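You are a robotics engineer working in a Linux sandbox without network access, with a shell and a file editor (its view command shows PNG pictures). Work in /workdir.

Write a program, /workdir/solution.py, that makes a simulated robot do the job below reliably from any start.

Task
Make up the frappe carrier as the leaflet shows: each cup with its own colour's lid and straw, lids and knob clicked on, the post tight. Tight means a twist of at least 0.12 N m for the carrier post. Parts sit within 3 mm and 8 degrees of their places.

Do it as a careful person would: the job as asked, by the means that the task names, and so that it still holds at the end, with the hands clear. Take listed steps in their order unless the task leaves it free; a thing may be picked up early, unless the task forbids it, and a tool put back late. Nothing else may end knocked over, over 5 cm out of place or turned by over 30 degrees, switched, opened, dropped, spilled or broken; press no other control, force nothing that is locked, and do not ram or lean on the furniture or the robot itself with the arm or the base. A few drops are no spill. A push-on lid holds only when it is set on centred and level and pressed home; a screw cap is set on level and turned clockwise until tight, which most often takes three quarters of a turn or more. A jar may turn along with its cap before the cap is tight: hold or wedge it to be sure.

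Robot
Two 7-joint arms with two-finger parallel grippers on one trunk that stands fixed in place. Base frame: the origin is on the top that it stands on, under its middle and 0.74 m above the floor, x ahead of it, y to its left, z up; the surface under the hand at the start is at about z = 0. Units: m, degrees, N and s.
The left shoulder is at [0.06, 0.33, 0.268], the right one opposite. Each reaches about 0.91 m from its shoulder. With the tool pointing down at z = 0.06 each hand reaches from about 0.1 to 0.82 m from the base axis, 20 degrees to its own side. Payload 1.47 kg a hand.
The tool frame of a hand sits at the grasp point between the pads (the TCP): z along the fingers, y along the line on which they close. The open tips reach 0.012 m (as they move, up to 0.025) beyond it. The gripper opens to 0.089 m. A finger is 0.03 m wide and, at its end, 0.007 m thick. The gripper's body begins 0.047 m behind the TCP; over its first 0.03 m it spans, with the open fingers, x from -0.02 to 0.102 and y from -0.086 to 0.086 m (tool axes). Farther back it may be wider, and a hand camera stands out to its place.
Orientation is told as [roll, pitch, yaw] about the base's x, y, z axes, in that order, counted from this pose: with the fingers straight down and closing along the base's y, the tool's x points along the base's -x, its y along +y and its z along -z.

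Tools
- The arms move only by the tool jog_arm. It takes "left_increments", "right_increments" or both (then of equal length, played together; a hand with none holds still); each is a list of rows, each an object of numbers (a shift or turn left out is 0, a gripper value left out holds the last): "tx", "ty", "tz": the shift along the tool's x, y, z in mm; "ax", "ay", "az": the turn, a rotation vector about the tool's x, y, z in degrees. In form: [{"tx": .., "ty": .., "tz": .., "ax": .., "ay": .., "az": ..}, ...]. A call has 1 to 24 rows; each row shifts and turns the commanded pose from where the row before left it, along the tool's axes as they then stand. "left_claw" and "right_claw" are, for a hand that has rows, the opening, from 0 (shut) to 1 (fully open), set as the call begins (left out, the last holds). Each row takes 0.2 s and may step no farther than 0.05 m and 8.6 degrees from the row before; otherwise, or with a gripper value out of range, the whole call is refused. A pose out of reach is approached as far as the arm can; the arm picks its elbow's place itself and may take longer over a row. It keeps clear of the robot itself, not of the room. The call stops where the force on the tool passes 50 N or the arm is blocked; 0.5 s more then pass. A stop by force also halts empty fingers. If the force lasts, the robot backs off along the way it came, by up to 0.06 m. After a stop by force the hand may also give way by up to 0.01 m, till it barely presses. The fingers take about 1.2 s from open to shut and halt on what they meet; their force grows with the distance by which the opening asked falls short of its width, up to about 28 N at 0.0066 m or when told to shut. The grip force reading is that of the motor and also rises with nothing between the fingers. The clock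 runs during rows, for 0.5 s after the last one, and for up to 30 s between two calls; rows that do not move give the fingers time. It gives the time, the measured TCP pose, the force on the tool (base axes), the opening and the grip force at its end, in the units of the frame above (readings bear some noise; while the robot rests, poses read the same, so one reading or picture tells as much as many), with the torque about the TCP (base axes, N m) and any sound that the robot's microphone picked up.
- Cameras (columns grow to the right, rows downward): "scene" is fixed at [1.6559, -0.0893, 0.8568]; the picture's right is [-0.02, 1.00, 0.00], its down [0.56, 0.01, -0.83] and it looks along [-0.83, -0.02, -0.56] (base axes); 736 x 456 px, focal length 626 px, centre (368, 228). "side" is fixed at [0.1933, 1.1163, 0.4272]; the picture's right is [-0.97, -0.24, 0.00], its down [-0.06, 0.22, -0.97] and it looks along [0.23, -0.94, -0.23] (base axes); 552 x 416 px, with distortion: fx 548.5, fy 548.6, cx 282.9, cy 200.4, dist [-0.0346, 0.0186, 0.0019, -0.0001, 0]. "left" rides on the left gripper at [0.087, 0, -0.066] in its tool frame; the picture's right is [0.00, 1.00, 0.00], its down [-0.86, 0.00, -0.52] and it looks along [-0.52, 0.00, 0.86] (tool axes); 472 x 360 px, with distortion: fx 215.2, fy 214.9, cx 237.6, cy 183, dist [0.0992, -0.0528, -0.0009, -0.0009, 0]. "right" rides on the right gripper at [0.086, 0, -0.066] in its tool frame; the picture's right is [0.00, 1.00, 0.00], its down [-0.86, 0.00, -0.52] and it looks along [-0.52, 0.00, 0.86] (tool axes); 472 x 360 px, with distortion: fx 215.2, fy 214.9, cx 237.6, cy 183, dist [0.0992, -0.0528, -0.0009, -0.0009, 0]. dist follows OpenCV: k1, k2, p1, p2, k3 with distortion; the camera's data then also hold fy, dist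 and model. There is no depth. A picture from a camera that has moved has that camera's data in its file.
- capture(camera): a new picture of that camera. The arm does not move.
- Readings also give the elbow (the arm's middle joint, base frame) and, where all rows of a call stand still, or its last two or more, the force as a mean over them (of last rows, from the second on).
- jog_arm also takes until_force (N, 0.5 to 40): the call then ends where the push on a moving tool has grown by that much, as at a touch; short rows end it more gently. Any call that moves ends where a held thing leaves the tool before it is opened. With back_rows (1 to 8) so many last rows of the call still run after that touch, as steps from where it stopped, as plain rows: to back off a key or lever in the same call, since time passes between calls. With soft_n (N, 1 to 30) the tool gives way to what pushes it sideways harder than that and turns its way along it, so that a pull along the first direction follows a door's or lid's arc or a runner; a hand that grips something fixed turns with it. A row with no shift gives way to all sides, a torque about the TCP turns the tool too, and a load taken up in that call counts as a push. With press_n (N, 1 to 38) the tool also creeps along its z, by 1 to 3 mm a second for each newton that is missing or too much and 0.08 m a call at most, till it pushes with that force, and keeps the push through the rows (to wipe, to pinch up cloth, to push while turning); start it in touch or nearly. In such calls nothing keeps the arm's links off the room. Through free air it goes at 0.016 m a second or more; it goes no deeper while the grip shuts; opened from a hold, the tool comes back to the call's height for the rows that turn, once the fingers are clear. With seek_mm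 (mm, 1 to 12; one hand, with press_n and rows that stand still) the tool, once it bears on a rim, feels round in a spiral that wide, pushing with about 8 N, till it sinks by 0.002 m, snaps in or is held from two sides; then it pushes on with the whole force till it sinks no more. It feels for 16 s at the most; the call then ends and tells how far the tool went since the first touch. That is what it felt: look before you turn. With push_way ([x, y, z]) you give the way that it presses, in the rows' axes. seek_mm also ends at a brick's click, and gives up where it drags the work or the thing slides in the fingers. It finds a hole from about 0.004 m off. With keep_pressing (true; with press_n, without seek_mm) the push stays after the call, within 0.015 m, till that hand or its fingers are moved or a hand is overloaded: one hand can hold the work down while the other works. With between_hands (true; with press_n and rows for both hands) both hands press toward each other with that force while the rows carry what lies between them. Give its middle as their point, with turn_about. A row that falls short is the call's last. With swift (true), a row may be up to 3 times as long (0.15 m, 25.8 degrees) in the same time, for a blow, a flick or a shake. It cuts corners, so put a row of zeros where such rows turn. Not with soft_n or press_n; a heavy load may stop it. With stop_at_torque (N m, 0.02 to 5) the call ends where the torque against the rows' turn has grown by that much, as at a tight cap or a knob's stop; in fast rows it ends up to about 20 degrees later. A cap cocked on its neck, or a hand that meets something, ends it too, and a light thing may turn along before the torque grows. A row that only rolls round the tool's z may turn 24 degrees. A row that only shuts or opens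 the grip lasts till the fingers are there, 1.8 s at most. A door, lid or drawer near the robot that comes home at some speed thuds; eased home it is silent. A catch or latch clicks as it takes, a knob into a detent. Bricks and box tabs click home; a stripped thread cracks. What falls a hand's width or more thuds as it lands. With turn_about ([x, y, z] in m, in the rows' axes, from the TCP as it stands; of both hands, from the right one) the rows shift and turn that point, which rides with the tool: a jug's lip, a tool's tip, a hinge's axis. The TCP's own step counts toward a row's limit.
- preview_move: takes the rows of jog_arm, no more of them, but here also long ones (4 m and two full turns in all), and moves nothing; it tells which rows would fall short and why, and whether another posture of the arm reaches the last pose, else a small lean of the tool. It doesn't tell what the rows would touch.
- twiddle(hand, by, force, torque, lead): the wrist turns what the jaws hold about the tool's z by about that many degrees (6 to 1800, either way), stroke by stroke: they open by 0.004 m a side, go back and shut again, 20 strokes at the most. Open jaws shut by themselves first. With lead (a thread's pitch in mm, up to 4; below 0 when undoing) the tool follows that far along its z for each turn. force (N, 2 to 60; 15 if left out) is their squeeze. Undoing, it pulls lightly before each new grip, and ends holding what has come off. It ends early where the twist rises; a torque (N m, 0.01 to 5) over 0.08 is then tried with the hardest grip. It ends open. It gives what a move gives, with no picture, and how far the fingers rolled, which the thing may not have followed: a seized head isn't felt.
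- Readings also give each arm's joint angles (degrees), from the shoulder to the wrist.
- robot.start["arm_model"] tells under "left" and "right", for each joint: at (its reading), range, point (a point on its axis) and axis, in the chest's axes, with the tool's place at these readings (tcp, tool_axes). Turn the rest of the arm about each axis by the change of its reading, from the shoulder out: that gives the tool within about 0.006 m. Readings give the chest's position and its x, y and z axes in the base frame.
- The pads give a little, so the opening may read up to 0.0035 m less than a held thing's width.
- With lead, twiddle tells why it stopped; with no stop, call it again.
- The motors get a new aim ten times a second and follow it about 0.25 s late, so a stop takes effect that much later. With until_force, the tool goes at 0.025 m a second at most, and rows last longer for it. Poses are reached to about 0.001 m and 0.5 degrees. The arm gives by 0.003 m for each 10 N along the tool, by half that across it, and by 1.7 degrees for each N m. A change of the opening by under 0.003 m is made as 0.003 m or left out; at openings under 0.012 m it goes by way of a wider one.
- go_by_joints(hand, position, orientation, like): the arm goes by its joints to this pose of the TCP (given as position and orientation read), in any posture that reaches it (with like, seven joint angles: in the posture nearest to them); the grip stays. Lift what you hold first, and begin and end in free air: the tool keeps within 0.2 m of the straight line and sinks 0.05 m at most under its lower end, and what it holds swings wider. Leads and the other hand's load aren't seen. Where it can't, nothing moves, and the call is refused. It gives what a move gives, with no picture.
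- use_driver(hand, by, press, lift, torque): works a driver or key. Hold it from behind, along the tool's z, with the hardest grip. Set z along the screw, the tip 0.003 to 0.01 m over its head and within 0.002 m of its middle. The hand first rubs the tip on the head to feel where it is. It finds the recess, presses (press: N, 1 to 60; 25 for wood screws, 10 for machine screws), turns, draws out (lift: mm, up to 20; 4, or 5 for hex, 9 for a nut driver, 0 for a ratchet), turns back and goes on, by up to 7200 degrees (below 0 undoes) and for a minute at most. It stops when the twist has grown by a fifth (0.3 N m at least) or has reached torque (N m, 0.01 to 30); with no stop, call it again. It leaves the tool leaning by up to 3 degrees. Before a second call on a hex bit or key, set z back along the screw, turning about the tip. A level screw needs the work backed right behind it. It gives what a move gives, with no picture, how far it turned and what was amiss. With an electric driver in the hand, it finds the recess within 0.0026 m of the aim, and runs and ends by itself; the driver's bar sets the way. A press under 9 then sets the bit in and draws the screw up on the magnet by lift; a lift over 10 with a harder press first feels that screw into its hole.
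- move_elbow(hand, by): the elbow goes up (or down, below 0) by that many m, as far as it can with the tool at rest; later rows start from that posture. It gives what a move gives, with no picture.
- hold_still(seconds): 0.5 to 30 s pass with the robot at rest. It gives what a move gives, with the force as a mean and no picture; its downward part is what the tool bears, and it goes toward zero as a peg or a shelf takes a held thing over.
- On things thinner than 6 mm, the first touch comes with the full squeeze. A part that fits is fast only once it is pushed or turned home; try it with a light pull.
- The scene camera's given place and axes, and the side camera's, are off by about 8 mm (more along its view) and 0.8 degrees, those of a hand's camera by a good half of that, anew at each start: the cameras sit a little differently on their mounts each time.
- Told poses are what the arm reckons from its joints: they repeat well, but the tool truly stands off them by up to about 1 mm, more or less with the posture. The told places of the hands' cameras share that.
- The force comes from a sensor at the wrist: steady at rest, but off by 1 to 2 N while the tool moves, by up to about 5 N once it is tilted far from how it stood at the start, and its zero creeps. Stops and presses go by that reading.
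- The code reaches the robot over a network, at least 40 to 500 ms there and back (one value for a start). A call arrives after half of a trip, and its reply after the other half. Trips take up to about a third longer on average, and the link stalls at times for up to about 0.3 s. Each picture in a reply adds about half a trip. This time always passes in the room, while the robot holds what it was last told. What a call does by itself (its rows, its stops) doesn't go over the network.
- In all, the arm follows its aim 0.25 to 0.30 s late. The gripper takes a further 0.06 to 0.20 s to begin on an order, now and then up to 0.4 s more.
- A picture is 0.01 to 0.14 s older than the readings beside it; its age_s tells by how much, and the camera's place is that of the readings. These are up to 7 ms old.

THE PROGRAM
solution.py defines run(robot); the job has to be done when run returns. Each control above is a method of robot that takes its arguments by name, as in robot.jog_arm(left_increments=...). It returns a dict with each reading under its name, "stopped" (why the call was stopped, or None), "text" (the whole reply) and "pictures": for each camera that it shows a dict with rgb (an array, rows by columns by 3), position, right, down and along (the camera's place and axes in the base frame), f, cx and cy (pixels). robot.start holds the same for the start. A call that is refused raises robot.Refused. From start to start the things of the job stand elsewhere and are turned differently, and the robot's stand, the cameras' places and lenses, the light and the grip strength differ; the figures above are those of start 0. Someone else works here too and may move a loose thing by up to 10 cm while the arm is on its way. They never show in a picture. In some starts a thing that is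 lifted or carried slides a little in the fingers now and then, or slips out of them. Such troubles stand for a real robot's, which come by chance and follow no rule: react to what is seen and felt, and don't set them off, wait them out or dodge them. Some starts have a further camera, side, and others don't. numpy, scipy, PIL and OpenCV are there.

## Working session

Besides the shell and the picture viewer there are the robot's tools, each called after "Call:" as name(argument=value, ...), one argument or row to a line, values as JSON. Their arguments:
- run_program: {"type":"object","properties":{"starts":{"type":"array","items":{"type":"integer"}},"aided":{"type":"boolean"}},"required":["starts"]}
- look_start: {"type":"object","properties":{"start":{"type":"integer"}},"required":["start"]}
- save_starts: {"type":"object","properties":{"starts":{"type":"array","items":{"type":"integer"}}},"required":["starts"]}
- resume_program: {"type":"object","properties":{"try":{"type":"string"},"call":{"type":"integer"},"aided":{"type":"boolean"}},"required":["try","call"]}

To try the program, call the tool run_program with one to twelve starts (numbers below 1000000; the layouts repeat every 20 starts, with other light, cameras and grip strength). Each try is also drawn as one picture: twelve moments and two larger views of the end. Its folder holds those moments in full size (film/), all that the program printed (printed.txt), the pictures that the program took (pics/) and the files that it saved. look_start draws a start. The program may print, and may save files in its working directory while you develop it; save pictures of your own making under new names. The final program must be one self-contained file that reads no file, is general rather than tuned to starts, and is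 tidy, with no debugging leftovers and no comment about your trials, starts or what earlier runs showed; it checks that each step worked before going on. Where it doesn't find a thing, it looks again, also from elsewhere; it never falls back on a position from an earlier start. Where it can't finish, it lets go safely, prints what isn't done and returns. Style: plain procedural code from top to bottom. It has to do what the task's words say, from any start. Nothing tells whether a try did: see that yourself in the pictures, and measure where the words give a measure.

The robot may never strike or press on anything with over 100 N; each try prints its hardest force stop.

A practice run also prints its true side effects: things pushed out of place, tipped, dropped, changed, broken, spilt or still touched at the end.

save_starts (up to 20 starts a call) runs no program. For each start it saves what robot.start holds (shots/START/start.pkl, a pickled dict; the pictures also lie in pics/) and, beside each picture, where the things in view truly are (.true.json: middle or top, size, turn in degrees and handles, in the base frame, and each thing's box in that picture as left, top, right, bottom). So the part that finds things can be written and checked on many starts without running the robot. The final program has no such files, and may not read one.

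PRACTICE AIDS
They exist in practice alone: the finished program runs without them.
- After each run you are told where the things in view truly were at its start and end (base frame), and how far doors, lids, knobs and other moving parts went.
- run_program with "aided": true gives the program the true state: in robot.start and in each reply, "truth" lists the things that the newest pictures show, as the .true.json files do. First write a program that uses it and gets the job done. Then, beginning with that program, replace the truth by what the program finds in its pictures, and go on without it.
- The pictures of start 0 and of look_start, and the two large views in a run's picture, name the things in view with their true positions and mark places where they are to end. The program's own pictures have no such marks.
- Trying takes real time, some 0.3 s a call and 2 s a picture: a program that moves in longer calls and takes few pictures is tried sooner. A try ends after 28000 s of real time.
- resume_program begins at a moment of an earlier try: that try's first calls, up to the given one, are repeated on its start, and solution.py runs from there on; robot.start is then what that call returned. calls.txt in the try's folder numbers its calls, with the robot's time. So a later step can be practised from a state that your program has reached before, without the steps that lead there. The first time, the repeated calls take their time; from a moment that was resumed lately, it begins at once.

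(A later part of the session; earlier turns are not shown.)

View /workdir/runs/012_start22/film.png

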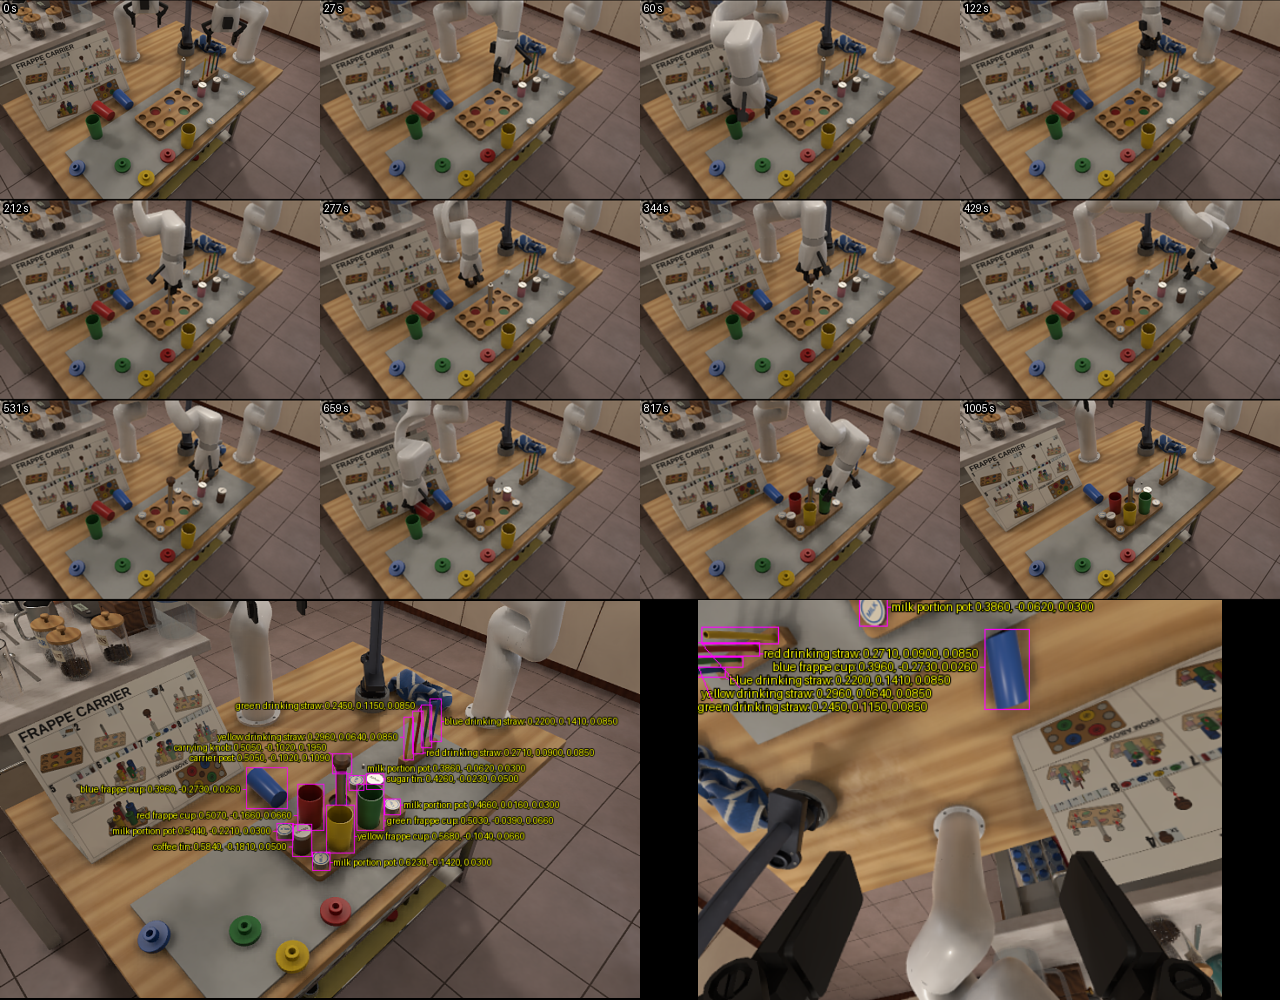

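```bash
cd /workdir && sed -n 607,668p runs/012_start22/log.txt | sed 's/  */ /g' | cut -c1-210
```

```text
 341 825.5 CHECKPOINT 341 green cup
 341 825.5 bring blue cup
 341 825.5 take blue cup
 341 825.5 = plan ([0.042, 0.1315, 0.0621],..,0.0550,None) blue cup p [-0.0493 0.1455 0.0223] tilt 69.4 ERR [-399.2 410.8 13.9] true tilt 88 
 342 825.5 > jog_arm 13 {'right_claw': 0.78} [0.2301, -0.0637, 0.132] [-22.4, 2.5, -55.3] gap 0.0693 F [0.4, 0.1, 0.2] q [14, -6, 37, 138, 13, 69, -82] 
 343 830.8 > jog_arm 12 {'right_claw': 0.78} [0.0424, 0.133, 0.1216] [-17.6, 37.3, -25.9] gap 0.0693 F [0.1, 0.3, 0.3] q [32, 22, 47, 122, 28, 57, -100] 
 344 833.9 = find (0.5080,[-0.0087, 0.1602, 0.0],[0.0, 0.0, 1.0]) blue cup p [-0.0494 0.1435 0.0223] tilt 69.4 ERR [-399.2 408.7 13.9] true tilt 88 
 344 833.9 = adopt None blue cup p [-0.0082 0.1603 0. ] tilt 0.0 ERR [-404.2 433.3 24. ] true tilt 88 
 344 833.9 = locate False blue cup p [-0.0082 0.1603 0. ] tilt 0.0 ERR [-404.2 433.3 24. ] true tilt 88 m 0.47/1.0 v75 
 344 833.9 = plan ([-0.0094, 0.1599, 0.1046],..,0.0550,None) blue cup p [-0.0082 0.1603 0. ] tilt 0.0 ERR [-404.2 433.3 24. ] true tilt 88 
 345 833.9 > jog_arm 18 [0.0426, 0.1326, 0.5851] [-17.4, 37.4, -26.0] gap 0.0693 F [0.4, 0.2, 0.4] q [54, 34, 54, 24, 16, 126, -49] 
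 346 839.6 > jog_arm 19 {'right_claw': 0.78} [0.0424, 0.1324, 0.5847] [-17.4, 37.3, -25.9] gap 0.0693 F [0.1, 0.3, 0.2] q [54, 34, 54, 24, 16, 126, -49] 
 347 840.6 > jog_arm 18 {'right_claw': 0.78} [-0.0544, 0.0546, 0.4057] [-39.1, 38.0, -78.7] gap 0.0693 F [0.1, 0.6, 0.1] q [32, -43, 32, 132, 72, 95, -60] 
 347 843.7 PRINT blue cup: the arm fell short
 347 843.7 recover
 348 843.7 > jog_arm 1 {'right_claw': 0.91} [-0.0545, 0.0545, 0.4053] [-39.2, 38.0, -78.7] gap 0.0813 F [0.0, 0.4, -0.4] q [32, -43, 32, 132, 72, 96, -60] 
 349 844.8 > jog_arm 6 [-0.0549, 0.0541, 0.4753] [-39.1, 37.9, -78.7] gap 0.0813 F [0.1, 0.4, -0.3] q [32, -40, 28, 121, 70, 100, -52] 
 349 846.7 = recover None 
 349 846.7 take blue cup
 349 846.7 = plan ([-0.007, 0.1598, 0.1046],..,0.0550,None) blue cup p [-0.0082 0.1603 0. ] tilt 0.0 ERR [-404.2 433.3 24. ] true tilt 88 
 350 846.7 > jog_arm 16 [-0.054, 0.0537, 0.7331] [-39.1, 37.9, -78.5] gap 0.0813 F [0.4, 0.2, -0.3] q [31, -5, 37, 52, 60, 110, -14] 
 351 850.6 > jog_arm 17 {'right_claw': 0.78} [-0.0541, 0.0537, 0.7331] [-39.1, 37.9, -78.6] gap 0.0693 F [0.1, 0.4, -0.4] q [31, -5, 37, 52, 60, 110, -14] 
 352 852.1 > jog_arm 17 {'right_claw': 0.78} [-0.1671, 0.1672, 0.6696] [-44.5, -23.0, -141.1] gap 0.0693 F [0.2, 0.4, -0.4] q [58, 10, 53, 54, 23, 82, 83] 
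 353 856.2 > jog_arm 16 {'right_claw': 0.78} [-0.2028, 0.1706, 0.6701] [-41.8, -27.7, -147.5] gap 0.0693 F [0.0, 0.1, -0.6] q [65, 44, 120, 47, -54, 90, 120] 
 353 859.0 PRINT blue cup: the arm fell short
 353 859.0 recover
 354 859.0 > jog_arm 1 {'right_claw': 0.91} [-0.2024, 0.1707, 0.67] [-41.8, -27.7, -147.5] gap 0.0813 F [-0.1, 0.0, -0.4] q [65, 44, 120, 48, -54, 90, 120] 
 355 860.1 > jog_arm 6 [-0.2024, 0.1707, 0.67] [-41.8, -27.7, -147.5] gap 0.0813 F [0.0, 0.1, -0.6] q [65, 44, 120, 48, -54, 90, 120] 
 355 861.0 = recover None 
 355 861.0 take blue cup
 355 861.0 = plan ([-0.007, 0.1598, 0.1046],..,0.0550,None) blue cup p [-0.0082 0.1603 0. ] tilt 0.0 ERR [-404.2 433.3 24. ] true tilt 88 
 356 861.0 > jog_arm 19 {'right_claw': 0.78} [-0.1575, 0.2048, 0.6681] [-47.9, -7.7, -125.8] gap 0.0693 F [0.0, 0.3, -0.3] q [80, 40, 111, 21, -56, 99, 78] 
 357 863.9 > jog_arm 18 {'right_claw': 0.78} [-0.1893, 0.1495, 0.6709] [-48.3, 8.9, -110.0] gap 0.0693 F [-0.2, 0.3, -0.2] q [58, 45, 126, 54, -51, 90, 70] 
 357 865.9 PRINT blue cup: the arm fell short
 357 865.9 recover
 358 865.9 > jog_arm 1 {'right_claw': 0.91} [-0.1895, 0.1494, 0.6708] [-48.3, 8.9, -109.9] gap 0.0813 F [-0.1, 0.4, -0.5] q [58, 45, 125, 54, -51, 90, 70] 
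 359 867.2 > jog_arm 6 [-0.1894, 0.1495, 0.6716] [-48.3, 8.9, -109.9] gap 0.0813 F [0.1, 0.4, -0.5] q [58, 45, 125, 54, -51, 90, 70] 
 359 868.1 = recover None 
 359 868.1 take blue cup
 359 868.1 = plan ([-0.0126, 0.1611, 0.1039],..,0.0550,([0.335, 0.1882, 0.008],[0.0, 0.0, 1.0])) blue cup p [-0.0082 0.1603 0. ] tilt 0.0 ERR [-404.2 433.3 24. ] true tilt 88 
 360 868.1 > jog_arm 16 {'right_claw': 0.78} [-0.1894, 0.1495, 0.6717] [-48.3, 8.9, -109.9] gap 0.0693 F [0.1, 0.1, -0.6] q [58, 45, 125, 54, -51, 90, 70] 
 361 871.4 > jog_arm 16 {'right_claw': 0.78} [-0.1893, 0.1495, 0.6717] [-48.3, 8.9, -109.9] gap 0.0693 F [0.0, 0.2, -0.7] q [58, 45, 125, 54, -51, 90, 70] 
 361 872.3 PRINT blue cup: the arm fell short
 361 872.3 recover
 362 872.3 > jog_arm 1 {'right_claw': 0.91} [-0.1894, 0.1495, 0.6716] [-48.3, 8.9, -109.9] gap 0.0813 F [0.1, 0.4, -0.4] q [58, 45, 125, 54, -51, 90, 70] 
 363 873.7 > jog_arm 6 [-0.1894, 0.1495, 0.6716] [-48.3, 8.9, -109.9] gap 0.0813 F [0.3, 0.4, -0.4] q [58, 45, 125, 54, -51, 90, 70] 
 363 874.6 = recover None 
 363 874.6 take blue cup
 363 874.6 = plan None blue cup p [-0.0082 0.1603 0. ] tilt 0.0 ERR [-404.2 433.3 24. ] true tilt 88 
 363 874.6 = plan ([-0.0089, 0.1588, 0.1017],..,0.0550,([0.175, -0.0518, 0.0],[0.0, 0.0, 1.0])) blue cup p [-0.0082 0.1603 0. ] tilt 0.0 ERR [-404.2 433.3 24. ] true tilt 88 
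 364 874.6 > jog_arm 5 [-0.1894, 0.1495, 0.6716] [-48.3, 8.9, -109.9] gap 0.0813 F [0.1, 0.3, -0.5] q [58, 45, 125, 54, -51, 90, 70] 
 365 877.8 > jog_arm 20 [-0.1894, 0.1495, 0.6716] [-48.3, 8.9, -109.9] gap 0.0813 F [0.0, 0.2, -0.4] q [58, 45, 125, 54, -51, 90, 70] 
 366 878.7 > jog_arm 20 [0.0719, -0.1261, 0.4493] [-21.8, 0.9, -142.5] gap 0.0813 F [0.0, -0.7, -0.5] q [-7, 82, 164, 124, -34, 115, 109] 
 366 883.5 PRINT blue cup: the arm fell short
 366 883.5 recover
 367 883.5 > jog_arm 1 {'right_claw': 1.0} [0.0718, -0.1259, 0.4493] [-21.8, 0.9, -142.5] gap 0.0888 F [0.1, -0.4, -0.5] q [-7, 82, 164, 124, -34, 115, 109] 
 368 884.8 > jog_arm 6 [0.0721, -0.1254, 0.5191] [-21.8, 0.9, -142.5] gap 0.0888 F [0.0, -0.6, -0.4] q [-7, 70, 165, 108, -32, 119, 107] 
 368 886.8 = recover None 
 368 886.8 give_up
 368 886.8 = give_up None 
 368 886.8 = bring False blue cup p [-0.0082 0.1603 0. ] tilt 0.0 ERR [-404.2 433.3 24. ] true tilt 88 cpu 7.9
 368 886.8 CHECKPOINT 368 blue cup
```

```bash
cd /workdir && sed -n 52,100p runs/012_start22/log.txt | sed 's/  */ /g' | cut -c1-170; grep -n "blue cup" runs/012_start22/log.txt | head -12 | sed 's/  */ /g' | cut -c1-200
```

```text
 31 88.3 = adopt None green straw p [0.2448 0.1147 0.0097] tilt 0.0 ERR [-0.2 -0.3 -0.3] true tilt 0 
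 31 88.3 = adopt None blue straw p [0.2194 0.1405 0.0103] tilt 0.0 ERR [-0.6 -0.5 0.3] true tilt 0 
 31 88.3 = adopt None sugar tin p [0.3814 0.05 0.0086] tilt 0.0 ERR [-1.6 0. 0.6] true tilt 0 
 31 88.3 = adopt None coffee tin p [0.342 0.1233 0.0082] tilt 0.0 ERR [-1. -0.7 0.2] true tilt 0 
 31 88.3 = adopt None knob p [0.3201 0.0273 0.0087] tilt 0.0 ERR [-1.9 -0.7 0.2] true tilt 0 
 31 88.3 = adopt None post p [ 0.2995 -0.0394 0.0087] tilt 0.0 ERR [-1.5 -0.4 0.7] true tilt 0 
 31 88.3 = adopt None milk pot 1 p [0.5681 0.0694 0.0088] tilt 0.0 ERR [-1.9 0.4 0.8] true tilt 0 
 31 88.3 = adopt None milk pot 2 p [0.2686 0.1859 0.0091] tilt 0.0 ERR [-0.4 -0.1 1.1] true tilt 0 
 31 88.3 = adopt None milk pot 3 p [0.3921 0.2375 0.0086] tilt 0.0 ERR [-0.9 -0.5 0.6] true tilt 0 
 31 88.3 = adopt None milk pot 4 p [ 0.2341 -0.0086 0.0086] tilt 0.0 ERR [-0.9 -0.6 0.6] true tilt 0 
 31 88.3 = find (0.7432,[0.538, -0.3577, 0.0241],[-0.6135, -0.789, 0.0316]) red cup cpu 2.1
 31 88.3 = adopt None red cup p [ 0.5378 -0.3574 0.0246] tilt 89.3 ERR [-1.3 0.4 0.2] true tilt 89 
 31 88.3 = find (0.6807,[-0.0483, 0.1412, 0.0214],[0.9263, -0.1068, 0.3612]) blue cup 
 31 88.3 = adopt None blue cup p [-0.0493 0.1455 0.0223] tilt 69.4 ERR [-438.2 455.8 14.9] true tilt 88 
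 31 88.3 = survey None cpu 45.0
 31 88.3 mount {'left': [0.0, 0.0, 0.0, 0.0, 0.0, 0.0], 'right': [1.6, 3.6, 4.4, 3.4, -1.8, -1.2], 'scene': [1.8, -2.4, 4.6, 12.7, -4.1, 1.8]} {'left': array([133., 122.,
 31 88.3 carrier 0.00 ([0.5043, -0.1023, -0.0],[-0.7074, 0.7068, 0.0])
 31 88.3 mat 0.65 ([0.515, -0.0918, -0.0],[-0.7085, 0.7058, 0.0])
 31 88.3 leaflet 0.58 ([0.4734, -0.4543, -0.0],[-0.6441, 0.7649, -0.0])
 31 88.3 rack 0.00 ([0.2576, 0.102, 0.0],[-0.7052, 0.709, -0.0])
 31 88.3 red cup 0.74 p [ 0.5378 -0.3574 0.0246] tilt 89.3 ERR [-1.3 0.4 0.2] true tilt 89
 31 88.3 yellow cup 0.82 p [ 0.6695 -0.0349 0.0083] tilt 0.0 ERR [-0.5 0.1 0.3] true tilt 0
 31 88.3 green cup 0.85 p [ 0.629 -0.4044 0.0083] tilt 0.0 ERR [-1. 0.6 0.3] true tilt 0
 31 88.3 blue cup 0.68 p [-0.0493 0.1455 0.0223] tilt 69.4 ERR [-438.2 455.8 14.9] true tilt 88
 31 88.3 red lid 0.71 p [ 0.7263 -0.1119 0.0077] tilt 0.0
 31 88.3 yellow lid 0.72 p [ 0.8215 -0.1892 0.0073] tilt 0.0
 31 88.3 green lid 0.74 p [ 0.7705 -0.2798 0.0074] tilt 0.0
 31 88.3 blue lid 0.62 p [ 0.7845 -0.4468 0.0061] tilt 0.0
 31 88.3 red straw 0.67 p [0.2703 0.0891 0.0099] tilt 0.0 ERR [-0.7 -0.9 -0.1] true tilt 0
 31 88.3 yellow straw 0.62 p [0.2959 0.0637 0.0103] tilt 0.0 ERR [-0.1 -0.3 0.3] true tilt 0
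 31 88.3 green straw 0.64 p [0.2448 0.1147 0.0097] tilt 0.0 ERR [-0.2 -0.3 -0.3] true tilt 0
 31 88.3 blue straw 0.66 p [0.2194 0.1405 0.0103] tilt 0.0 ERR [-0.6 -0.5 0.3] true tilt 0
 31 88.3 sugar tin 0.68 p [0.3814 0.05 0.0086] tilt 0.0 ERR [-1.6 0. 0.6] true tilt 0
 31 88.3 coffee tin 0.72 p [0.342 0.1233 0.0082] tilt 0.0 ERR [-1. -0.7 0.2] true tilt 0
 31 88.3 knob 0.67 p [0.3201 0.0273 0.0087] tilt 0.0 ERR [-1.9 -0.7 0.2] true tilt 0
 31 88.3 post 0.68 p [ 0.2995 -0.0394 0.0087] tilt 0.0 ERR [-1.5 -0.4 0.7] true tilt 0
 31 88.3 milk pot 1 0.74 p [0.5681 0.0694 0.0088] tilt 0.0 ERR [-1.9 0.4 0.8] true tilt 0
 31 88.3 milk pot 2 0.75 p [0.2686 0.1859 0.0091] tilt 0.0 ERR [-0.4 -0.1 1.1] true tilt 0
 31 88.3 milk pot 3 0.73 p [0.3921 0.2375 0.0086] tilt 0.0 ERR [-0.9 -0.5 0.6] true tilt 0
 31 88.3 milk pot 4 0.72 p [ 0.2341 -0.0086 0.0086] tilt 0.0 ERR [-0.9 -0.6 0.6] true tilt 0
 31 88.3 bring post
 31 88.3 take post
 31 88.3 = plan ([0.2995, -0.0394, 0.1457],..,0.0200,None) post p [ 0.2995 -0.0394 0.0087] tilt 0.0 ERR [-1.5 -0.4 0.7] true tilt 0 
 32 88.3 > jog_arm 15 {'right_claw': 0.38} [0.2505, -0.0058, 0.2103] [7.0, -0.2, -57.1] gap 0.0339 F [0.0, -0.4, -0.5] q [14, -30, 44, 142, 21, 56, -80] 
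 33 122.3 > jog_arm 15 {'right_claw': 0.38} [0.2999, -0.0392, 0.205] [-0.1, -0.2, -132.4] gap 0.0339 F [-0.1, -0.1, 0.0] q [-9, -29, 54, 136, 26, 64, -18] 
 34 126.1 = locate True post p [ 0.301 -0.039 0.0087] tilt 0.0 ERR [ 0. -0. 0.7] true tilt 0 m 0.71/1.0 v12 
 35 126.1 > jog_arm 1 [0.3012, -0.0394, 0.2011] [-0.1, -0.1, -132.4] gap 0.0339 F [-0.1, -0.2, -0.2] q [-10, -28, 54, 137, 26, 63, -18] 
 36 128.1 > jog_arm 9 {'until_force': 5} [0.3008, -0.0395, 0.1575] [0.3, 0.1, -132.4] gap 0.0339 F [-0.2, -0.4, -0.4] q [-11, -24, 59, 141, 25, 54, -17] 
 37 130.6 > jog_arm 4 {'until_force': 5} [0.3009, -0.0387, 0.1459] [-0.1, -0.2, -132.4] gap 0.0339 F [-0.1, -0.2, -0.4] q [-12, -22, 61, 142, 25, 52, -16] 
64: 31 88.3 = find (0.6807,[-0.0483, 0.1412, 0.0214],[0.9263, -0.1068, 0.3612]) blue cup 
65: 31 88.3 = adopt None blue cup p [-0.0493 0.1455 0.0223] tilt 69.4 ERR [-438.2 455.8 14.9] true tilt 88 
75: 31 88.3 blue cup 0.68 p [-0.0493 0.1455 0.0223] tilt 69.4 ERR [-438.2 455.8 14.9] true tilt 88
608: 341 825.5 bring blue cup
609: 341 825.5 take blue cup
610: 341 825.5 = plan ([0.042, 0.1315, 0.0621],..,0.0550,None) blue cup p [-0.0493 0.1455 0.0223] tilt 69.4 ERR [-399.2 410.8 13.9] true tilt 88 
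613: 344 833.9 = find (0.5080,[-0.0087, 0.1602, 0.0],[0.0, 0.0, 1.0]) blue cup p [-0.0494 0.1435 0.0223] tilt 69.4 ERR [-399.2 408.7 13.9] true tilt 88 
614: 344 833.9 = adopt None blue cup p [-0.0082 0.1603 0. ] tilt 0.0 ERR [-404.2 433.3 24. ] true tilt 88 
615: 344 833.9 = locate False blue cup p [-0.0082 0.1603 0. ] tilt 0.0 ERR [-404.2 433.3 24. ] true tilt 88 m 0.47/1.0 v75 
616: 344 833.9 = plan ([-0.0094, 0.1599, 0.1046],..,0.0550,None) blue cup p [-0.0082 0.1603 0. ] tilt 0.0 ERR [-404.2 433.3 24. ] true tilt 88 
620: 347 843.7 PRINT blue cup: the arm fell short
625: 349 846.7 take blue cup
```

```bash
cd /workdir && for s in 21 23 24 25 26 27 33; do echo "== $s"; cat runs/012_start$s/printed.txt | uniq -c; grep -h "left the tool" runs/012_start$s/log.txt | sed 's/  */ /g' | cut -c1-120; tail -1 runs/012_start$s/log.txt; done
```

```text
== 21
      1 post: the arm was stopped: stopped in row 5 (right hand): the force on the tool changed by as much as was asked; the commanded pose now lies on the row's line, as far along as the tool got
      1 post: the arm was stopped: stopped in row 6 (right hand): the force on the tool changed by as much as was asked; the commanded pose now lies on the row's line, as far along as the tool got
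      1 post: the arm was stopped: stopped in row 5 (right hand): the force on the tool changed by as much as was asked; the commanded pose now lies on the row's line, as far along as the tool got
      2 post: the arm was stopped: stopped in row 6 (right hand): the force on the tool changed by as much as was asked; the commanded pose now lies on the row's line, as far along as the tool got
      2 post: there is no way to take the post
      1 post: the post can't be made out
      1 post: there is no place to look from
      1 Not done: red cup, yellow cup, green cup, blue cup, red lid, yellow lid, green lid, blue lid, red straw, yellow straw, green straw, blue straw, sugar tin, coffee tin, knob, post, milk pot 1, milk pot 2, milk pot 3, milk pot 4
 178  491.9 END cpu 121 real 973
== 23
      1 The yellow straw did not go in; trying again.
      1 All parts are in place.
 544 1272.9 END cpu 206 real 2804
== 24
      1 The knob did not go in; trying again.
      1 blue cup: the arm fell short
      1 All parts are in place.
 535 1241.6 END cpu 220 real 2809
== 25
      1 knob: the fingers did not close on the knob
      1 milk pot 2: the milk pot 2 slipped out of the fingers
      1 milk pot 4: the arm fell short
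      1 milk pot 4: the arm was stopped: stopped in row 15 (right hand): the force on the tool passed its limit at 50 N (the readings are from after the stop); the commanded pose is now the measured one
      1 milk pot 4: the arm fell short
      1 sugar tin: the sugar tin can't be made out
      2 sugar tin: the arm fell short
      2 coffee tin: the fingers met something on their way to the coffee tin
      1 red cup: the red cup slipped out of the fingers
      1 The yellow straw did not go in; trying again.
      1 All parts are in place.
 127 387.5 > jog_arm 13 [0.3426, 0.0544, 0.1348] [-0.1, -0.3, -137.3] gap 0.0 F [0.2, 0.0, 0.4] q [37, 9, 17, 123, -3, 4
 401 962.0 > jog_arm 19 [0.49, -0.3185, 0.1508] [0.5, -13.6, 144.9] gap 0.0176 F [0.5, 0.2, 0.0] q [106, -75, -79, 116, 
 721 1610.2 END cpu 303 real 3416
== 26
      2 The knob did not go in; trying again.
      1 yellow cup: the yellow cup slipped out of the fingers
      1 green straw: the green straw slipped out of the fingers
      9 green straw: there is no way to take the green straw
      1 Not done: green straw
 319 799.0 > jog_arm 15 [0.6201, -0.1699, 0.2028] [0.5, -17.0, 156.8] gap 0.0048 F [-0.3, -0.1, 0.2] q [5, 37, 11, 69, 3
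 591 1446.9 > jog_arm 19 [0.3817, 0.0326, 0.2087] [-0.1, 0.2, -94.3] gap 0.0 F [0.4, -0.5, -0.1] q [32, 4, 16, 116, -1, 
 733 1843.4 END cpu 291 real 3737
== 27
      1 knob: the knob slipped out of the fingers
      1 knob: there is no way to take the knob
      1 blue lid: the blue lid slipped out of the fingers
      1 All parts are in place.
 61 262.6 > jog_arm 18 [0.4162, -0.1516, 0.1628] [0.1, 10.1, -167.9] gap 0.0 F [0.3, -0.2, 0.0] q [25, -15, 2, 147, -4, 
 470 1213.5 > jog_arm 18 [0.64, -0.3392, 0.0589] [-0.1, 0.3, 144.6] gap 0.0 F [0.4, -0.6, -1.0] q [41, 47, -52, 99, 43, 
 608 1549.2 END cpu 243 real 3085
== 33
      1 milk pot 3: the milk pot 3 slipped out of the fingers
      4 milk pot 3: there is no way to take the milk pot 3
      1 milk pot 3: what the fingers hold doesn't look like the milk pot 3
      1 The sugar tin did not go in; trying again.
      2 green cup: the green cup slipped out of the fingers
      3 green cup: there is no way to take the green cup
      1 green lid: the green lid slipped out of the fingers
      1 All parts are in place.
 139 388.1 > jog_arm 16 [0.413, 0.0304, 0.1096] [0.0, -0.2, -107.8] gap 0.0 F [-0.1, -0.3, 0.3] q [22, 17, 25, 118, -10,
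 405 929.8 > jog_arm 13 [0.5342, -0.2468, 0.2147] [8.0, -18.7, -125.3] gap 0.0088 F [0.4, -0.7, 0.8] q [-4, 11, 23, 106,
 454 1046.8 > jog_arm 13 [0.5509, -0.3411, 0.1278] [-9.7, 28.9, -127.2] gap 0.0 F [0.6, 0.0, 1.7] q [-11, 11, -1, 124, 4
 599 1358.5 > jog_arm 13 [0.6227, -0.2449, 0.1348] [0.0, 0.3, -138.4] gap 0.0 F [0.2, -0.5, 1.2] q [0, 24, 10, 101, -5, 
 770 1718.5 END cpu 315 real 3515
```

```bash
cd /workdir && for s in 25 26 27 33; do echo "== $s"; grep -n "left the tool" runs/012_start$s/log.txt | cut -d: -f1 | while read n; do sed -n "$((n-3)),$((n))p" runs/012_start$s/log.txt | sed 's/  */ /g; s/ q \[[^]]*\]//; s/; the commanded.*//' | cut -c1-230; echo; done; done; grep -h "left the tool" runs/012_start33/texts.txt | head -2 | cut -c1-900
```

```text
== 25
 125 384.4 put_in milk pot 2
 125 384.4 line_up milk pot 2
 126 384.4 > jog_arm 3 [0.342, 0.1526, 0.1206] [-0.2, -0.2, -126.0] gap 0.0348 F [0.0, -0.3, 0.2] 
 127 387.5 > jog_arm 13 [0.3426, 0.0544, 0.1348] [-0.1, -0.3, -137.3] gap 0.0 F [0.2, 0.0, 0.4] STOP stopped in row 4 (right hand): the held thing left the tool

 399 959.3 put_in red cup
 399 959.3 line_up red cup
 400 959.3 > jog_arm 1 [0.5814, -0.3355, 0.1258] [0.2, -20.0, -173.9] gap 0.0536 F [0.6, 0.0, 0.0] 
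 401 962.0 > jog_arm 19 [0.49, -0.3185, 0.1508] [0.5, -13.6, 144.9] gap 0.0176 F [0.5, 0.2, 0.0] STOP stopped in row 8 (right hand): the held thing left the tool

== 26
 317 795.8 put_in yellow cup
 317 795.8 line_up yellow cup
 318 795.8 > jog_arm 1 [0.7114, -0.2956, 0.125] [0.0, -19.7, 110.5] gap 0.0531 F [-0.4, 0.0, 0.4] 
 319 799.0 > jog_arm 15 [0.6201, -0.1699, 0.2028] [0.5, -17.0, 156.8] gap 0.0048 F [-0.3, -0.1, 0.2] STOP stopped in row 10 (right hand): the held thing left the tool

 590 1446.9 = take None green straw p [0.2474 0.1149 0.0515] tilt 0.4 held [ 0.2 0.5 154.2] 0.0 ERR [ 1.8 0.2 41.5] true tilt 0 cpu 4.1
 590 1446.9 put_in green straw
 590 1446.9 line_up green straw
 591 1446.9 > jog_arm 19 [0.3817, 0.0326, 0.2087] [-0.1, 0.2, -94.3] gap 0.0 F [0.4, -0.5, -0.1] STOP stopped in row 7 (right hand): the held thing left the tool

== 27
 59 259.9 put_in knob
 59 259.9 line_up knob
 60 259.9 > jog_arm 2 [0.2427, -0.0019, 0.0824] [0.1, 9.9, -178.6] gap 0.0356 F [0.2, -0.3, 0.0] 
 61 262.6 > jog_arm 18 [0.4162, -0.1516, 0.1628] [0.1, 10.1, -167.9] gap 0.0 F [0.3, -0.2, 0.0] STOP stopped in row 11 (right hand): the held thing left the tool

 468 1210.5 put_in blue lid
 468 1210.5 line_up blue lid
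 469 1210.5 > jog_arm 1 [0.7689, -0.3902, 0.0589] [0.0, 0.2, 60.2] gap 0.0257 F [-0.1, 0.1, -1.1] 
 470 1213.5 > jog_arm 18 [0.64, -0.3392, 0.0589] [-0.1, 0.3, 144.6] gap 0.0 F [0.4, -0.6, -1.0] STOP stopped in row 15 (right hand): the held thing left the tool

== 33
 137 386.0 put_in milk pot 3
 137 386.0 line_up milk pot 3
 138 386.0 > jog_arm 1 [0.3367, 0.188, 0.0659] [0.0, -0.2, -120.0] gap 0.0349 F [-0.3, -0.4, -0.1] 
 139 388.1 > jog_arm 16 [0.413, 0.0304, 0.1096] [0.0, -0.2, -107.8] gap 0.0 F [-0.1, -0.3, 0.3] thud STOP stopped in row 13 (right hand): the held thing left the tool

 403 927.3 put_in green cup
 403 927.3 line_up green cup
 404 927.3 > jog_arm 2 [0.5557, -0.4449, 0.1146] [-0.2, 4.1, -140.6] gap 0.0536 F [0.3, -0.6, 0.4] 
 405 929.8 > jog_arm 13 [0.5342, -0.2468, 0.2147] [8.0, -18.7, -125.3] gap 0.0088 F [0.4, -0.7, 0.8] STOP stopped in row 10 (right hand): the held thing left the tool

 452 1044.7 put_in green cup
 452 1044.7 line_up green cup
 453 1044.7 > jog_arm 1 [0.6268, -0.3799, 0.0696] [-20.8, 41.4, -136.6] gap 0.0536 F [0.6, 0.0, 0.6] 
 454 1046.8 > jog_arm 13 [0.5509, -0.3411, 0.1278] [-9.7, 28.9, -127.2] gap 0.0 F [0.6, 0.0, 1.7] STOP stopped in row 5 (right hand): the held thing left the tool

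 597 1356.2 put_in green lid
 597 1356.2 line_up green lid
 598 1356.2 > jog_arm 1 [0.7346, -0.4409, 0.0597] [-0.2, 0.4, 175.6] gap 0.026 F [0.5, -0.6, 1.4] 
 599 1358.5 > jog_arm 13 [0.6227, -0.2449, 0.1348] [0.0, 0.3, -138.4] gap 0.0 F [0.2, -0.5, 1.2] STOP stopped in row 11 (right hand): the held thing left the tool

139 right joints allow a turn about the tool's z of: [200.0, -190.0] | heard: thud | stopped in row 13 (right hand): the held thing left the tool; the commanded pose is now the measured one
405 right joints allow a turn about the tool's z of: [200.0, -150.0] | stopped in row 10 (right hand): the held thing left the tool; the commanded pose is now the measured one
```

```bash
cd /workdir && W=170 ./L 012_start33 139 215
```

```text
 139 388.1 > j 16 [0.413,0.0304,0.1096] [0.0,-0.2,-107.8] gap 0.0 F [-0.1,-0.3,0.3] thud STOP row 13 : the held thing left the tool
 139 391.2 PRINT milk pot 3: the milk pot 3 slipped out of the fingers
 139 391.2 recover
 140 391.2 > j 3 {'claw': 0.55} [0.4131,0.03,0.16] [0.2,0.0,-107.8] gap 0.0491 F [-0.4,-0.4,0.3] 
 140 392.4 seek milk pot 3
 140 392.4 look_at [0.4133,0.0296,0.02] 0.3200
 141 392.4 > j 7 {'claw': 1.0} [0.4541,0.0983,0.2273] [-0.3,-0.3,-120.0] gap 0.0888 F [-0.3,-0.3,0.2] 
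 142 394.7 = look_at v33 
 142 394.7 look_at [0.4133,0.0296,0.02] 0.3200
 143 394.7 > j 22 {'claw': 1.0} [0.4523,-0.0395,0.2278] [-0.4,0.0,120.1] gap 0.0888 F [0.0,-0.2,0.3] 
 144 400.5 = look_at v34 
 144 400.5 = seek None milk pot 3 p [0.4069 0.0789 0.014 ] tilt 26.0 ERR [-4.7 8.8 4.6] tt 180 cpu 2.2
 144 400.5 = recover None cpu 2.2
 144 400.5 take milk pot 3
 144 400.5 = plan ([0.4125,0.0568,0.0534],..,0.0350,None) milk pot 3 p [0.4069 0.0789 0.014 ] tilt 26.0 ERR [-4.7 8.8 4.6] tt 180 
 145 400.5 > j 22 {'claw': 0.55} [0.4129,0.0559,0.1132] [-25.3,6.4,-132.9] gap 0.0487 F [-0.2,-0.5,0.2] 
 146 407.5 look_at [0.4101,0.0702,0.0266] 0.2000
 147 407.5 > j 1 [0.4125,0.0568,0.1235] [-25.3,6.4,-132.9] gap 0.0487 F [0.2,-0.4,0.1] 
 148 409.1 > j 19 {'claw': 1.0} [0.3956,0.0796,0.1324] [-0.2,-0.3,-29.6] gap 0.0888 F [0.1,-0.5,0.4] 
 149 413.6 = look_at v36 
 149 413.6 look_at [0.4101,0.0702,0.0266] 0.2000
 150 413.6 > j 20 {'claw': 1.0} [0.4053,0.0652,0.1313] [0.0,-0.2,-148.3] gap 0.0888 F [0.0,-0.4,0.3] 
 151 418.6 > j 20 {'claw': 1.0} [0.4138,0.0528,0.1309] [0.0,-0.3,104.8] gap 0.0888 F [0.0,-0.3,0.3] 
 152 423.2 = look_at v37 
 152 423.2 = locate False milk pot 3 p [0.4145 0.0643 0.0365] tilt 178.2 ERR [-0.2 -1.1 0.5] tt 180 m 0.70/1.0 v37 cpu 3.1
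 152 423.2 = plan None milk pot 3 p [0.4145 0.0643 0.0365] tilt 178.2 ERR [-0.2 -1.1 0.5] tt 180 
 152 423.2 = plan None milk pot 3 p [0.4145 0.0643 0.0365] tilt 178.2 ERR [-0.2 -1.1 0.5] tt 180 
 152 423.2 seek milk pot 3
 152 423.2 look_at [0.4145,0.0643,0.02] 0.3200
 153 423.2 > j 17 {'claw': 1.0} [0.4948,0.0632,0.2277] [0.2,-0.3,-179.8] gap 0.0888 F [0.1,-0.4,0.3] 
 154 430.3 = look_at v38 
 154 430.3 look_at [0.4145,0.0643,0.02] 0.3200
 155 430.3 > j 13 {'claw': 1.0} [0.418,0.0965,0.2282] [0.2,0.1,-103.8] gap 0.0888 F [0.4,-0.5,0.3] 
 156 434.1 > j 12 {'claw': 1.0} [0.3589,0.1216,0.2278] [0.3,0.0,-45.3] gap 0.0888 F [0.2,-0.4,0.3] 
 157 437.3 = look_at v39 
 157 437.3 = seek None milk pot 3 p [0.4144 0.068 0.0079] tilt 0.0 ERR [-0.6 3. -0.1] tt 180 cpu 2.1
 157 437.3 PRINT milk pot 3: there is no way to take the milk pot 3
 157 437.3 recover
 158 437.3 > j 1 {'claw': 1.0} [0.3588,0.1216,0.2278] [0.3,0.0,-45.3] gap 0.0888 F [0.1,-0.3,0.3] 
 159 439.6 > j 6 [0.3587,0.1218,0.2983] [0.3,0.0,-45.3] gap 0.0888 F [0.0,-0.3,0.0] 
 159 441.4 = recover None 
 159 441.4 take milk pot 3
 159 441.4 = plan ([0.4144,0.068,0.0498],..,0.0350,None) milk pot 3 p [0.4144 0.068 0.0079] tilt 0.0 ERR [-0.6 3. -0.1] tt 180 
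 160 441.4 > j 21 {'claw': 0.55} [0.4148,0.0683,0.11] [0.0,-0.1,-137.1] gap 0.0487 F [0.2,-0.3,0.3] 
 161 446.9 = locate False milk pot 3 p [0.424 0.0581 0.0365] tilt 74.5 ERR [ 18.5 -16.5 18.3] tt 180 m 0.67/0.7 v40 
 161 446.9 = plan ([0.4503,0.0319,0.0564],..,0.0350,([0.3711,0.0611,0.0219],[0.3419,-0.9324,0.117])) milk pot 3 p [0.424 0.0581 0.0365] tilt 74.5 ERR [ 18.5 -16.5 18.3] t
 162 446.9 > j 1 [0.4144,0.0686,0.115] [0.0,0.0,-137.0] gap 0.0487 F [0.3,-0.5,0.2] 
 163 451.1 > j 18 {'claw': 0.55} [0.4506,0.0314,0.1168] [-0.1,14.5,-44.8] gap 0.0487 F [0.0,-0.4,0.1] 
 164 455.3 = locate False milk pot 3 p [0.4146 0.0645 0.037 ] tilt 176.3 ERR [ 0.1 -1.3 1. ] tt 180 m 0.89/1.0 v41 
 164 455.3 = plan None milk pot 3 p [0.4146 0.0645 0.037 ] tilt 176.3 ERR [ 0.1 -1.3 1. ] tt 180 
 164 455.3 = plan None milk pot 3 p [0.4146 0.0645 0.037 ] tilt 176.3 ERR [ 0.1 -1.3 1. ] tt 180 
 164 455.3 seek milk pot 3
 164 455.3 look_at [0.4146,0.0645,0.02] 0.3200
 165 455.3 > j 14 {'claw': 1.0} [0.4772,0.0517,0.1164] [-5.7,0.9,-127.3] gap 0.0888 F [0.0,-0.5,0.1] 
 166 461.2 > j 13 {'claw': 1.0} [0.4944,0.0639,0.2273] [-0.1,0.1,-179.9] gap 0.0888 F [0.2,-0.4,0.3] 
 167 464.5 = look_at v42 
 167 464.5 look_at [0.4146,0.0645,0.02] 0.3200
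 168 464.5 > j 13 {'claw': 1.0} [0.4173,0.0968,0.2273] [0.2,-0.1,-103.6] gap 0.0888 F [0.2,-0.4,0.1] 
 169 468.3 > j 12 {'claw': 1.0} [0.3591,0.122,0.2275] [0.1,0.0,-45.2] gap 0.0888 F [0.2,-0.4,0.3] 
 170 471.3 = look_at v43 
 170 471.3 = seek None milk pot 3 p [0.4158 0.0677 0.0077] tilt 0.0 ERR [ 0.8 2.7 -0.3] tt 180 
 170 471.3 PRINT milk pot 3: there is no way to take the milk pot 3
 170 471.3 recover
 171 471.3 > j 1 {'claw': 1.0} [0.3591,0.122,0.2276] [0.1,0.0,-45.2] gap 0.0888 F [0.2,-0.5,0.3] 
 172 473.1 > j 6 [0.3582,0.1215,0.298] [0.1,0.0,-45.2] gap 0.0888 F [0.0,-0.4,-0.1] 
 172 474.9 = recover None 
 172 474.9 take milk pot 3
 172 474.9 = plan ([0.4098,0.0624,0.0496],..,0.0350,None) milk pot 3 p [0.4158 0.0677 0.0077] tilt 0.0 ERR [ 0.8 2.7 -0.3] tt 180 
 173 474.9 > j 21 {'claw': 0.55} [0.4104,0.0628,0.1101] [-0.1,-0.3,-138.3] gap 0.0487 F [0.2,-0.5,0.5] 
 174 480.2 = locate False milk pot 3 p [0.419 0.0584 0.0215] tilt 77.8 ERR [ 13.6 -16.4 2.5] tt 180 m 0.63/0.8 v44 
 174 480.2 = plan None milk pot 3 p [0.419 0.0584 0.0215] tilt 77.8 ERR [ 13.6 -16.4 2.5] tt 180 
 174 480.2 = plan None milk pot 3 p [0.419 0.0584 0.0215] tilt 77.8 ERR [ 13.6 -16.4 2.5] tt 180 
 174 480.2 seek milk pot 3
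 174 480.2 look_at [0.419,0.0584,0.02] 0.3200
 175 480.2 > j 1 [0.4097,0.0624,0.1146] [0.0,-0.3,-138.3] gap 0.0487 F [0.1,-0.2,0.2] 
 176 483.2 > j 9 {'claw': 1.0} [0.4965,0.0781,0.2277] [-0.1,0.0,-164.9] gap 0.0888 F [0.0,-0.6,0.3] 
 177 485.6 = look_at v45 
 177 485.6 look_at [0.419,0.0584,0.02] 0.3200
 178 485.6 > j 22 {'claw': 1.0} [0.3629,0.1161,0.2274] [0.2,0.0,-45.3] gap 0.0888 F [0.3,-0.2,0.1] 
 179 491.3 = look_at v46 
 179 491.3 = seek None milk pot 3 p [0.4176 0.0743 0.0121] tilt 18.9 ERR [1.1 5.1 3.3] tt 180 
 179 491.3 PRINT milk pot 3: there is no way to take the milk pot 3
 179 491.3 recover
 180 491.3 > j 1 {'claw': 1.0} [0.363,0.116,0.2274] [0.2,0.0,-45.3] gap 0.0888 F [0.2,-0.2,0.2] 
 181 493.1 > j 6 [0.363,0.116,0.2977] [0.2,0.0,-45.3] gap 0.0888 F [0.1,-0.4,-0.1] 
 181 494.9 = recover None 
 181 494.9 take milk pot 3
 181 494.9 = plan ([0.4127,0.0607,0.0545],..,0.0350,None) milk pot 3 p [0.4176 0.0743 0.0121] tilt 18.9 ERR [1.1 5.1 3.3] tt 180 
 182 494.9 > j 19 {'claw': 0.55} [0.4127,0.0602,0.115] [-5.1,18.1,-126.0] gap 0.0487 F [0.1,-0.4,0.2] 
 183 499.8 look_at [0.4173,0.0692,0.0253] 0.2000
 184 499.8 > j 24 {'claw': 1.0} [0.4205,0.0518,0.1297] [-0.3,0.2,105.1] gap 0.0888 F [0.2,-0.4,0.0] 
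 185 506.0 = look_at v48 
 185 506.0 look_at [0.4173,0.0692,0.0253] 0.2000
 186 506.0 > j 20 {'claw': 1.0} [0.4105,0.0665,0.1298] [0.0,-0.3,-136.3] gap 0.0888 F [0.2,-0.4,0.1] 
 187 510.9 > j 20 {'claw': 1.0} [0.4016,0.0787,0.1308] [-0.1,0.2,-29.9] gap 0.0888 F [0.2,-0.4,0.2] 
 188 515.6 = look_at v49 
 188 515.6 = locate False milk pot 3 p [0.4145 0.0645 0.0364] tilt 178.9 ERR [-0.3 -0.7 0.4] tt 180 m 0.81/0.9 v49 cpu 2.3
 188 515.6 = plan None milk pot 3 p [0.4145 0.0645 0.0364] tilt 178.9 ERR [-0.3 -0.7 0.4] tt 180 
 188 515.6 = plan None milk pot 3 p [0.4145 0.0645 0.0364] tilt 178.9 ERR [-0.3 -0.7 0.4] tt 180 
 188 515.6 seek milk pot 3
 188 515.6 look_at [0.4145,0.0645,0.02] 0.3200
 189 515.6 > j 15 {'claw': 1.0} [0.4157,0.1445,0.2281] [0.0,0.1,-90.0] gap 0.0888 F [-0.1,-0.4,0.1] 
 190 521.3 = look_at v50 
 190 521.3 look_at [0.4145,0.0645,0.02] 0.3200
 191 521.3 > j 13 {'claw': 1.0} [0.4467,0.0669,0.2273] [-0.1,0.1,-166.2] gap 0.0888 F [0.1,-0.2,0.3] 
 192 525.0 > j 12 {'claw': 1.0} [0.4702,0.0068,0.2272] [-0.2,-0.1,135.2] gap 0.0888 F [0.0,-0.2,0.1] 
 193 528.1 = look_at v51 
 193 528.1 = seek None milk pot 3 p [0.4129 0.0719 0.0114] tilt 12.7 ERR [-0. 4.6 3.1] tt 180 
 193 528.1 PRINT milk pot 3: there is no way to take the milk pot 3
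 193 528.1 give_up
 193 528.1 = give_up None 
 193 528.1 = bring False milk pot 3 p [0.4129 0.0719 0.0114] tilt 12.7 ERR [-0. 4.6 3.1] tt 180 cpu 32.5
 193 528.1 CHECKPOINT 193 milk pot 3
 193 528.1 bring milk pot 4
 193 528.1 take milk pot 4
 193 528.1 = plan ([0.3513,0.3237,0.0448],..,0.0350,None) milk pot 4 p [0.3467 0.3174 0.005 ] tilt 21.3 ERR [ 0.7 -0.4 0.1] tt 20 
 194 528.1 > j 23 {'claw': 0.55} [0.4114,0.1662,0.1048] [5.1,0.2,-99.8] gap 0.0487 F [0.2,-0.2,0.0] 
 195 535.9 > j 23 {'claw': 0.55} [0.3517,0.3241,0.1046] [-5.7,-9.1,25.9] gap 0.0487 F [0.3,-0.5,0.3] 
 196 541.1 look_at [0.3504,0.3212,0.0181] 0.2000
 197 541.1 > j 16 {'claw': 1.0} [0.3462,0.3194,0.1045] [12.2,-1.0,-68.2] gap 0.0888 F [0.2,-0.4,0.2] 
 198 545.5 > j 16 {'claw': 1.0} [0.3428,0.315,0.1249] [-0.3,15.0,-150.3] gap 0.0888 F [0.3,-0.3,0.6] 
 199 549.3 = look_at v53 
 199 549.3 look_at [0.3504,0.3212,0.0181] 0.2000
 200 549.3 > j 20 {'claw': 1.0} [0.3529,0.304,0.1227] [0.0,0.0,105.1] gap 0.0888 F [0.0,-0.4,0.2] 
 201 554.3 = look_at v54 
 201 554.3 = locate False milk pot 4 p [0.3464 0.3175 0.0053] tilt 18.9 ERR [-0.5 -0.3 0.5] tt 20 m 0.78/1.0 v54 cpu 3.0
 201 554.3 = plan ([0.3532,0.3226,0.0457],..,0.0350,None) milk pot 4 p [0.3464 0.3175 0.0053] tilt 18.9 ERR [-0.5 -0.3 0.5] tt 20 
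 202 554.3 > j 13 {'claw': 0.55} [0.3535,0.3151,0.1063] [-2.2,-1.8,-178.8] gap 0.0487 F [0.1,-0.2,0.2] 
 203 561.2 > j 12 {'claw': 0.55} [0.3539,0.3228,0.1068] [-4.9,1.6,-120.8] gap 0.0487 F [0.2,-0.3,0.6] 
 204 564.2 = locate True milk pot 4 p [0.3465 0.3172 0.0053] tilt 18.9 ERR [-0.3 -0.5 0.6] tt 20 m 0.63/1.0 v55 
 205 564.2 > j 1 [0.3536,0.3223,0.1005] [-4.4,1.8,-120.3] gap 0.0487 F [0.0,-0.6,0.0] 
 206 566.5 > j 9 {'uf': 5} [0.3536,0.3218,0.0576] [-4.9,1.6,-120.8] gap 0.0487 F [0.0,-0.6,0.2] 
 207 568.9 > j 4 {'uf': 5} [0.353,0.3224,0.0464] [-4.9,1.6,-120.8] gap 0.0487 F [0.2,-0.4,0.3] 
 208 570.4 > j 1 {'claw': 0.0} [0.3532,0.3222,0.0462] [-4.9,1.6,-120.5] gap 0.034 F [0.5,-0.3,0.6] 
 209 571.8 = measure_grip 0.7718 milk pot 4 p [0.3464 0.3168 0.0054] tilt 19.2 held [-9.2 0.4 40.7] -20.2 ERR [-0.3 -0.9 0.6] tt 20 m 0.77/1.0 v56 
 209 571.8 = take None milk pot 4 p [0.3464 0.3168 0.0054] tilt 19.2 held [-9.2 0.4 40.7] -20.2 ERR [-0.3 -0.9 0.6] tt 20 cpu 7.8
 209 571.8 put_in milk pot 4
 209 571.8 line_up milk pot 4
 210 571.8 > j 1 [0.3523,0.3225,0.0683] [-4.9,1.6,-120.5] gap 0.034 F [0.3,-0.5,0.2] 
 211 574.5 > j 20 [0.3845,-0.0674,0.1071] [0.1,20.2,-105.1] gap 0.034 F [0.3,-0.2,0.2] 
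 212 579.2 > j 5 {'uf': 5} [0.3854,-0.0668,0.0822] [0.1,20.2,-104.7] gap 0.034 F [0.1,-0.4,0.4] 
 213 580.8 = measure_grip 0.8036 milk pot 4 p [ 0.3873 -0.0616 0.0399] tilt 0.5 held [-9.4 0.5 41.6] -19.7 ERR [-0.7 -0.7 -0.1] tt 1 m 0.80/1.0 v57 
 213 580.8 = measure_carrier True m 0.87/0.4 v57 c [ 0.5049 -0.1036] 134.96 
 213 580.8 = line_up True milk pot 4 p [ 0.3873 -0.0616 0.0399] tilt 0.5 held [-9.4 0.5 41.6] -19.7 ERR [-0.7 -0.7 -0.1] tt 1 
 213 580.8 lower milk pot 4
 214 580.8 > j 1 {'uf': 4} [0.3839,-0.0692,0.078] [0.1,19.7,-104.7] gap 0.034 F [0.2,-0.7,0.4] 
 215 583.2 > j 3 {'uf': 4} [0.3848,-0.069,0.073] [0.1,19.7,-104.7] gap 0.034 F [0.1,-0.7,0.3] 
```

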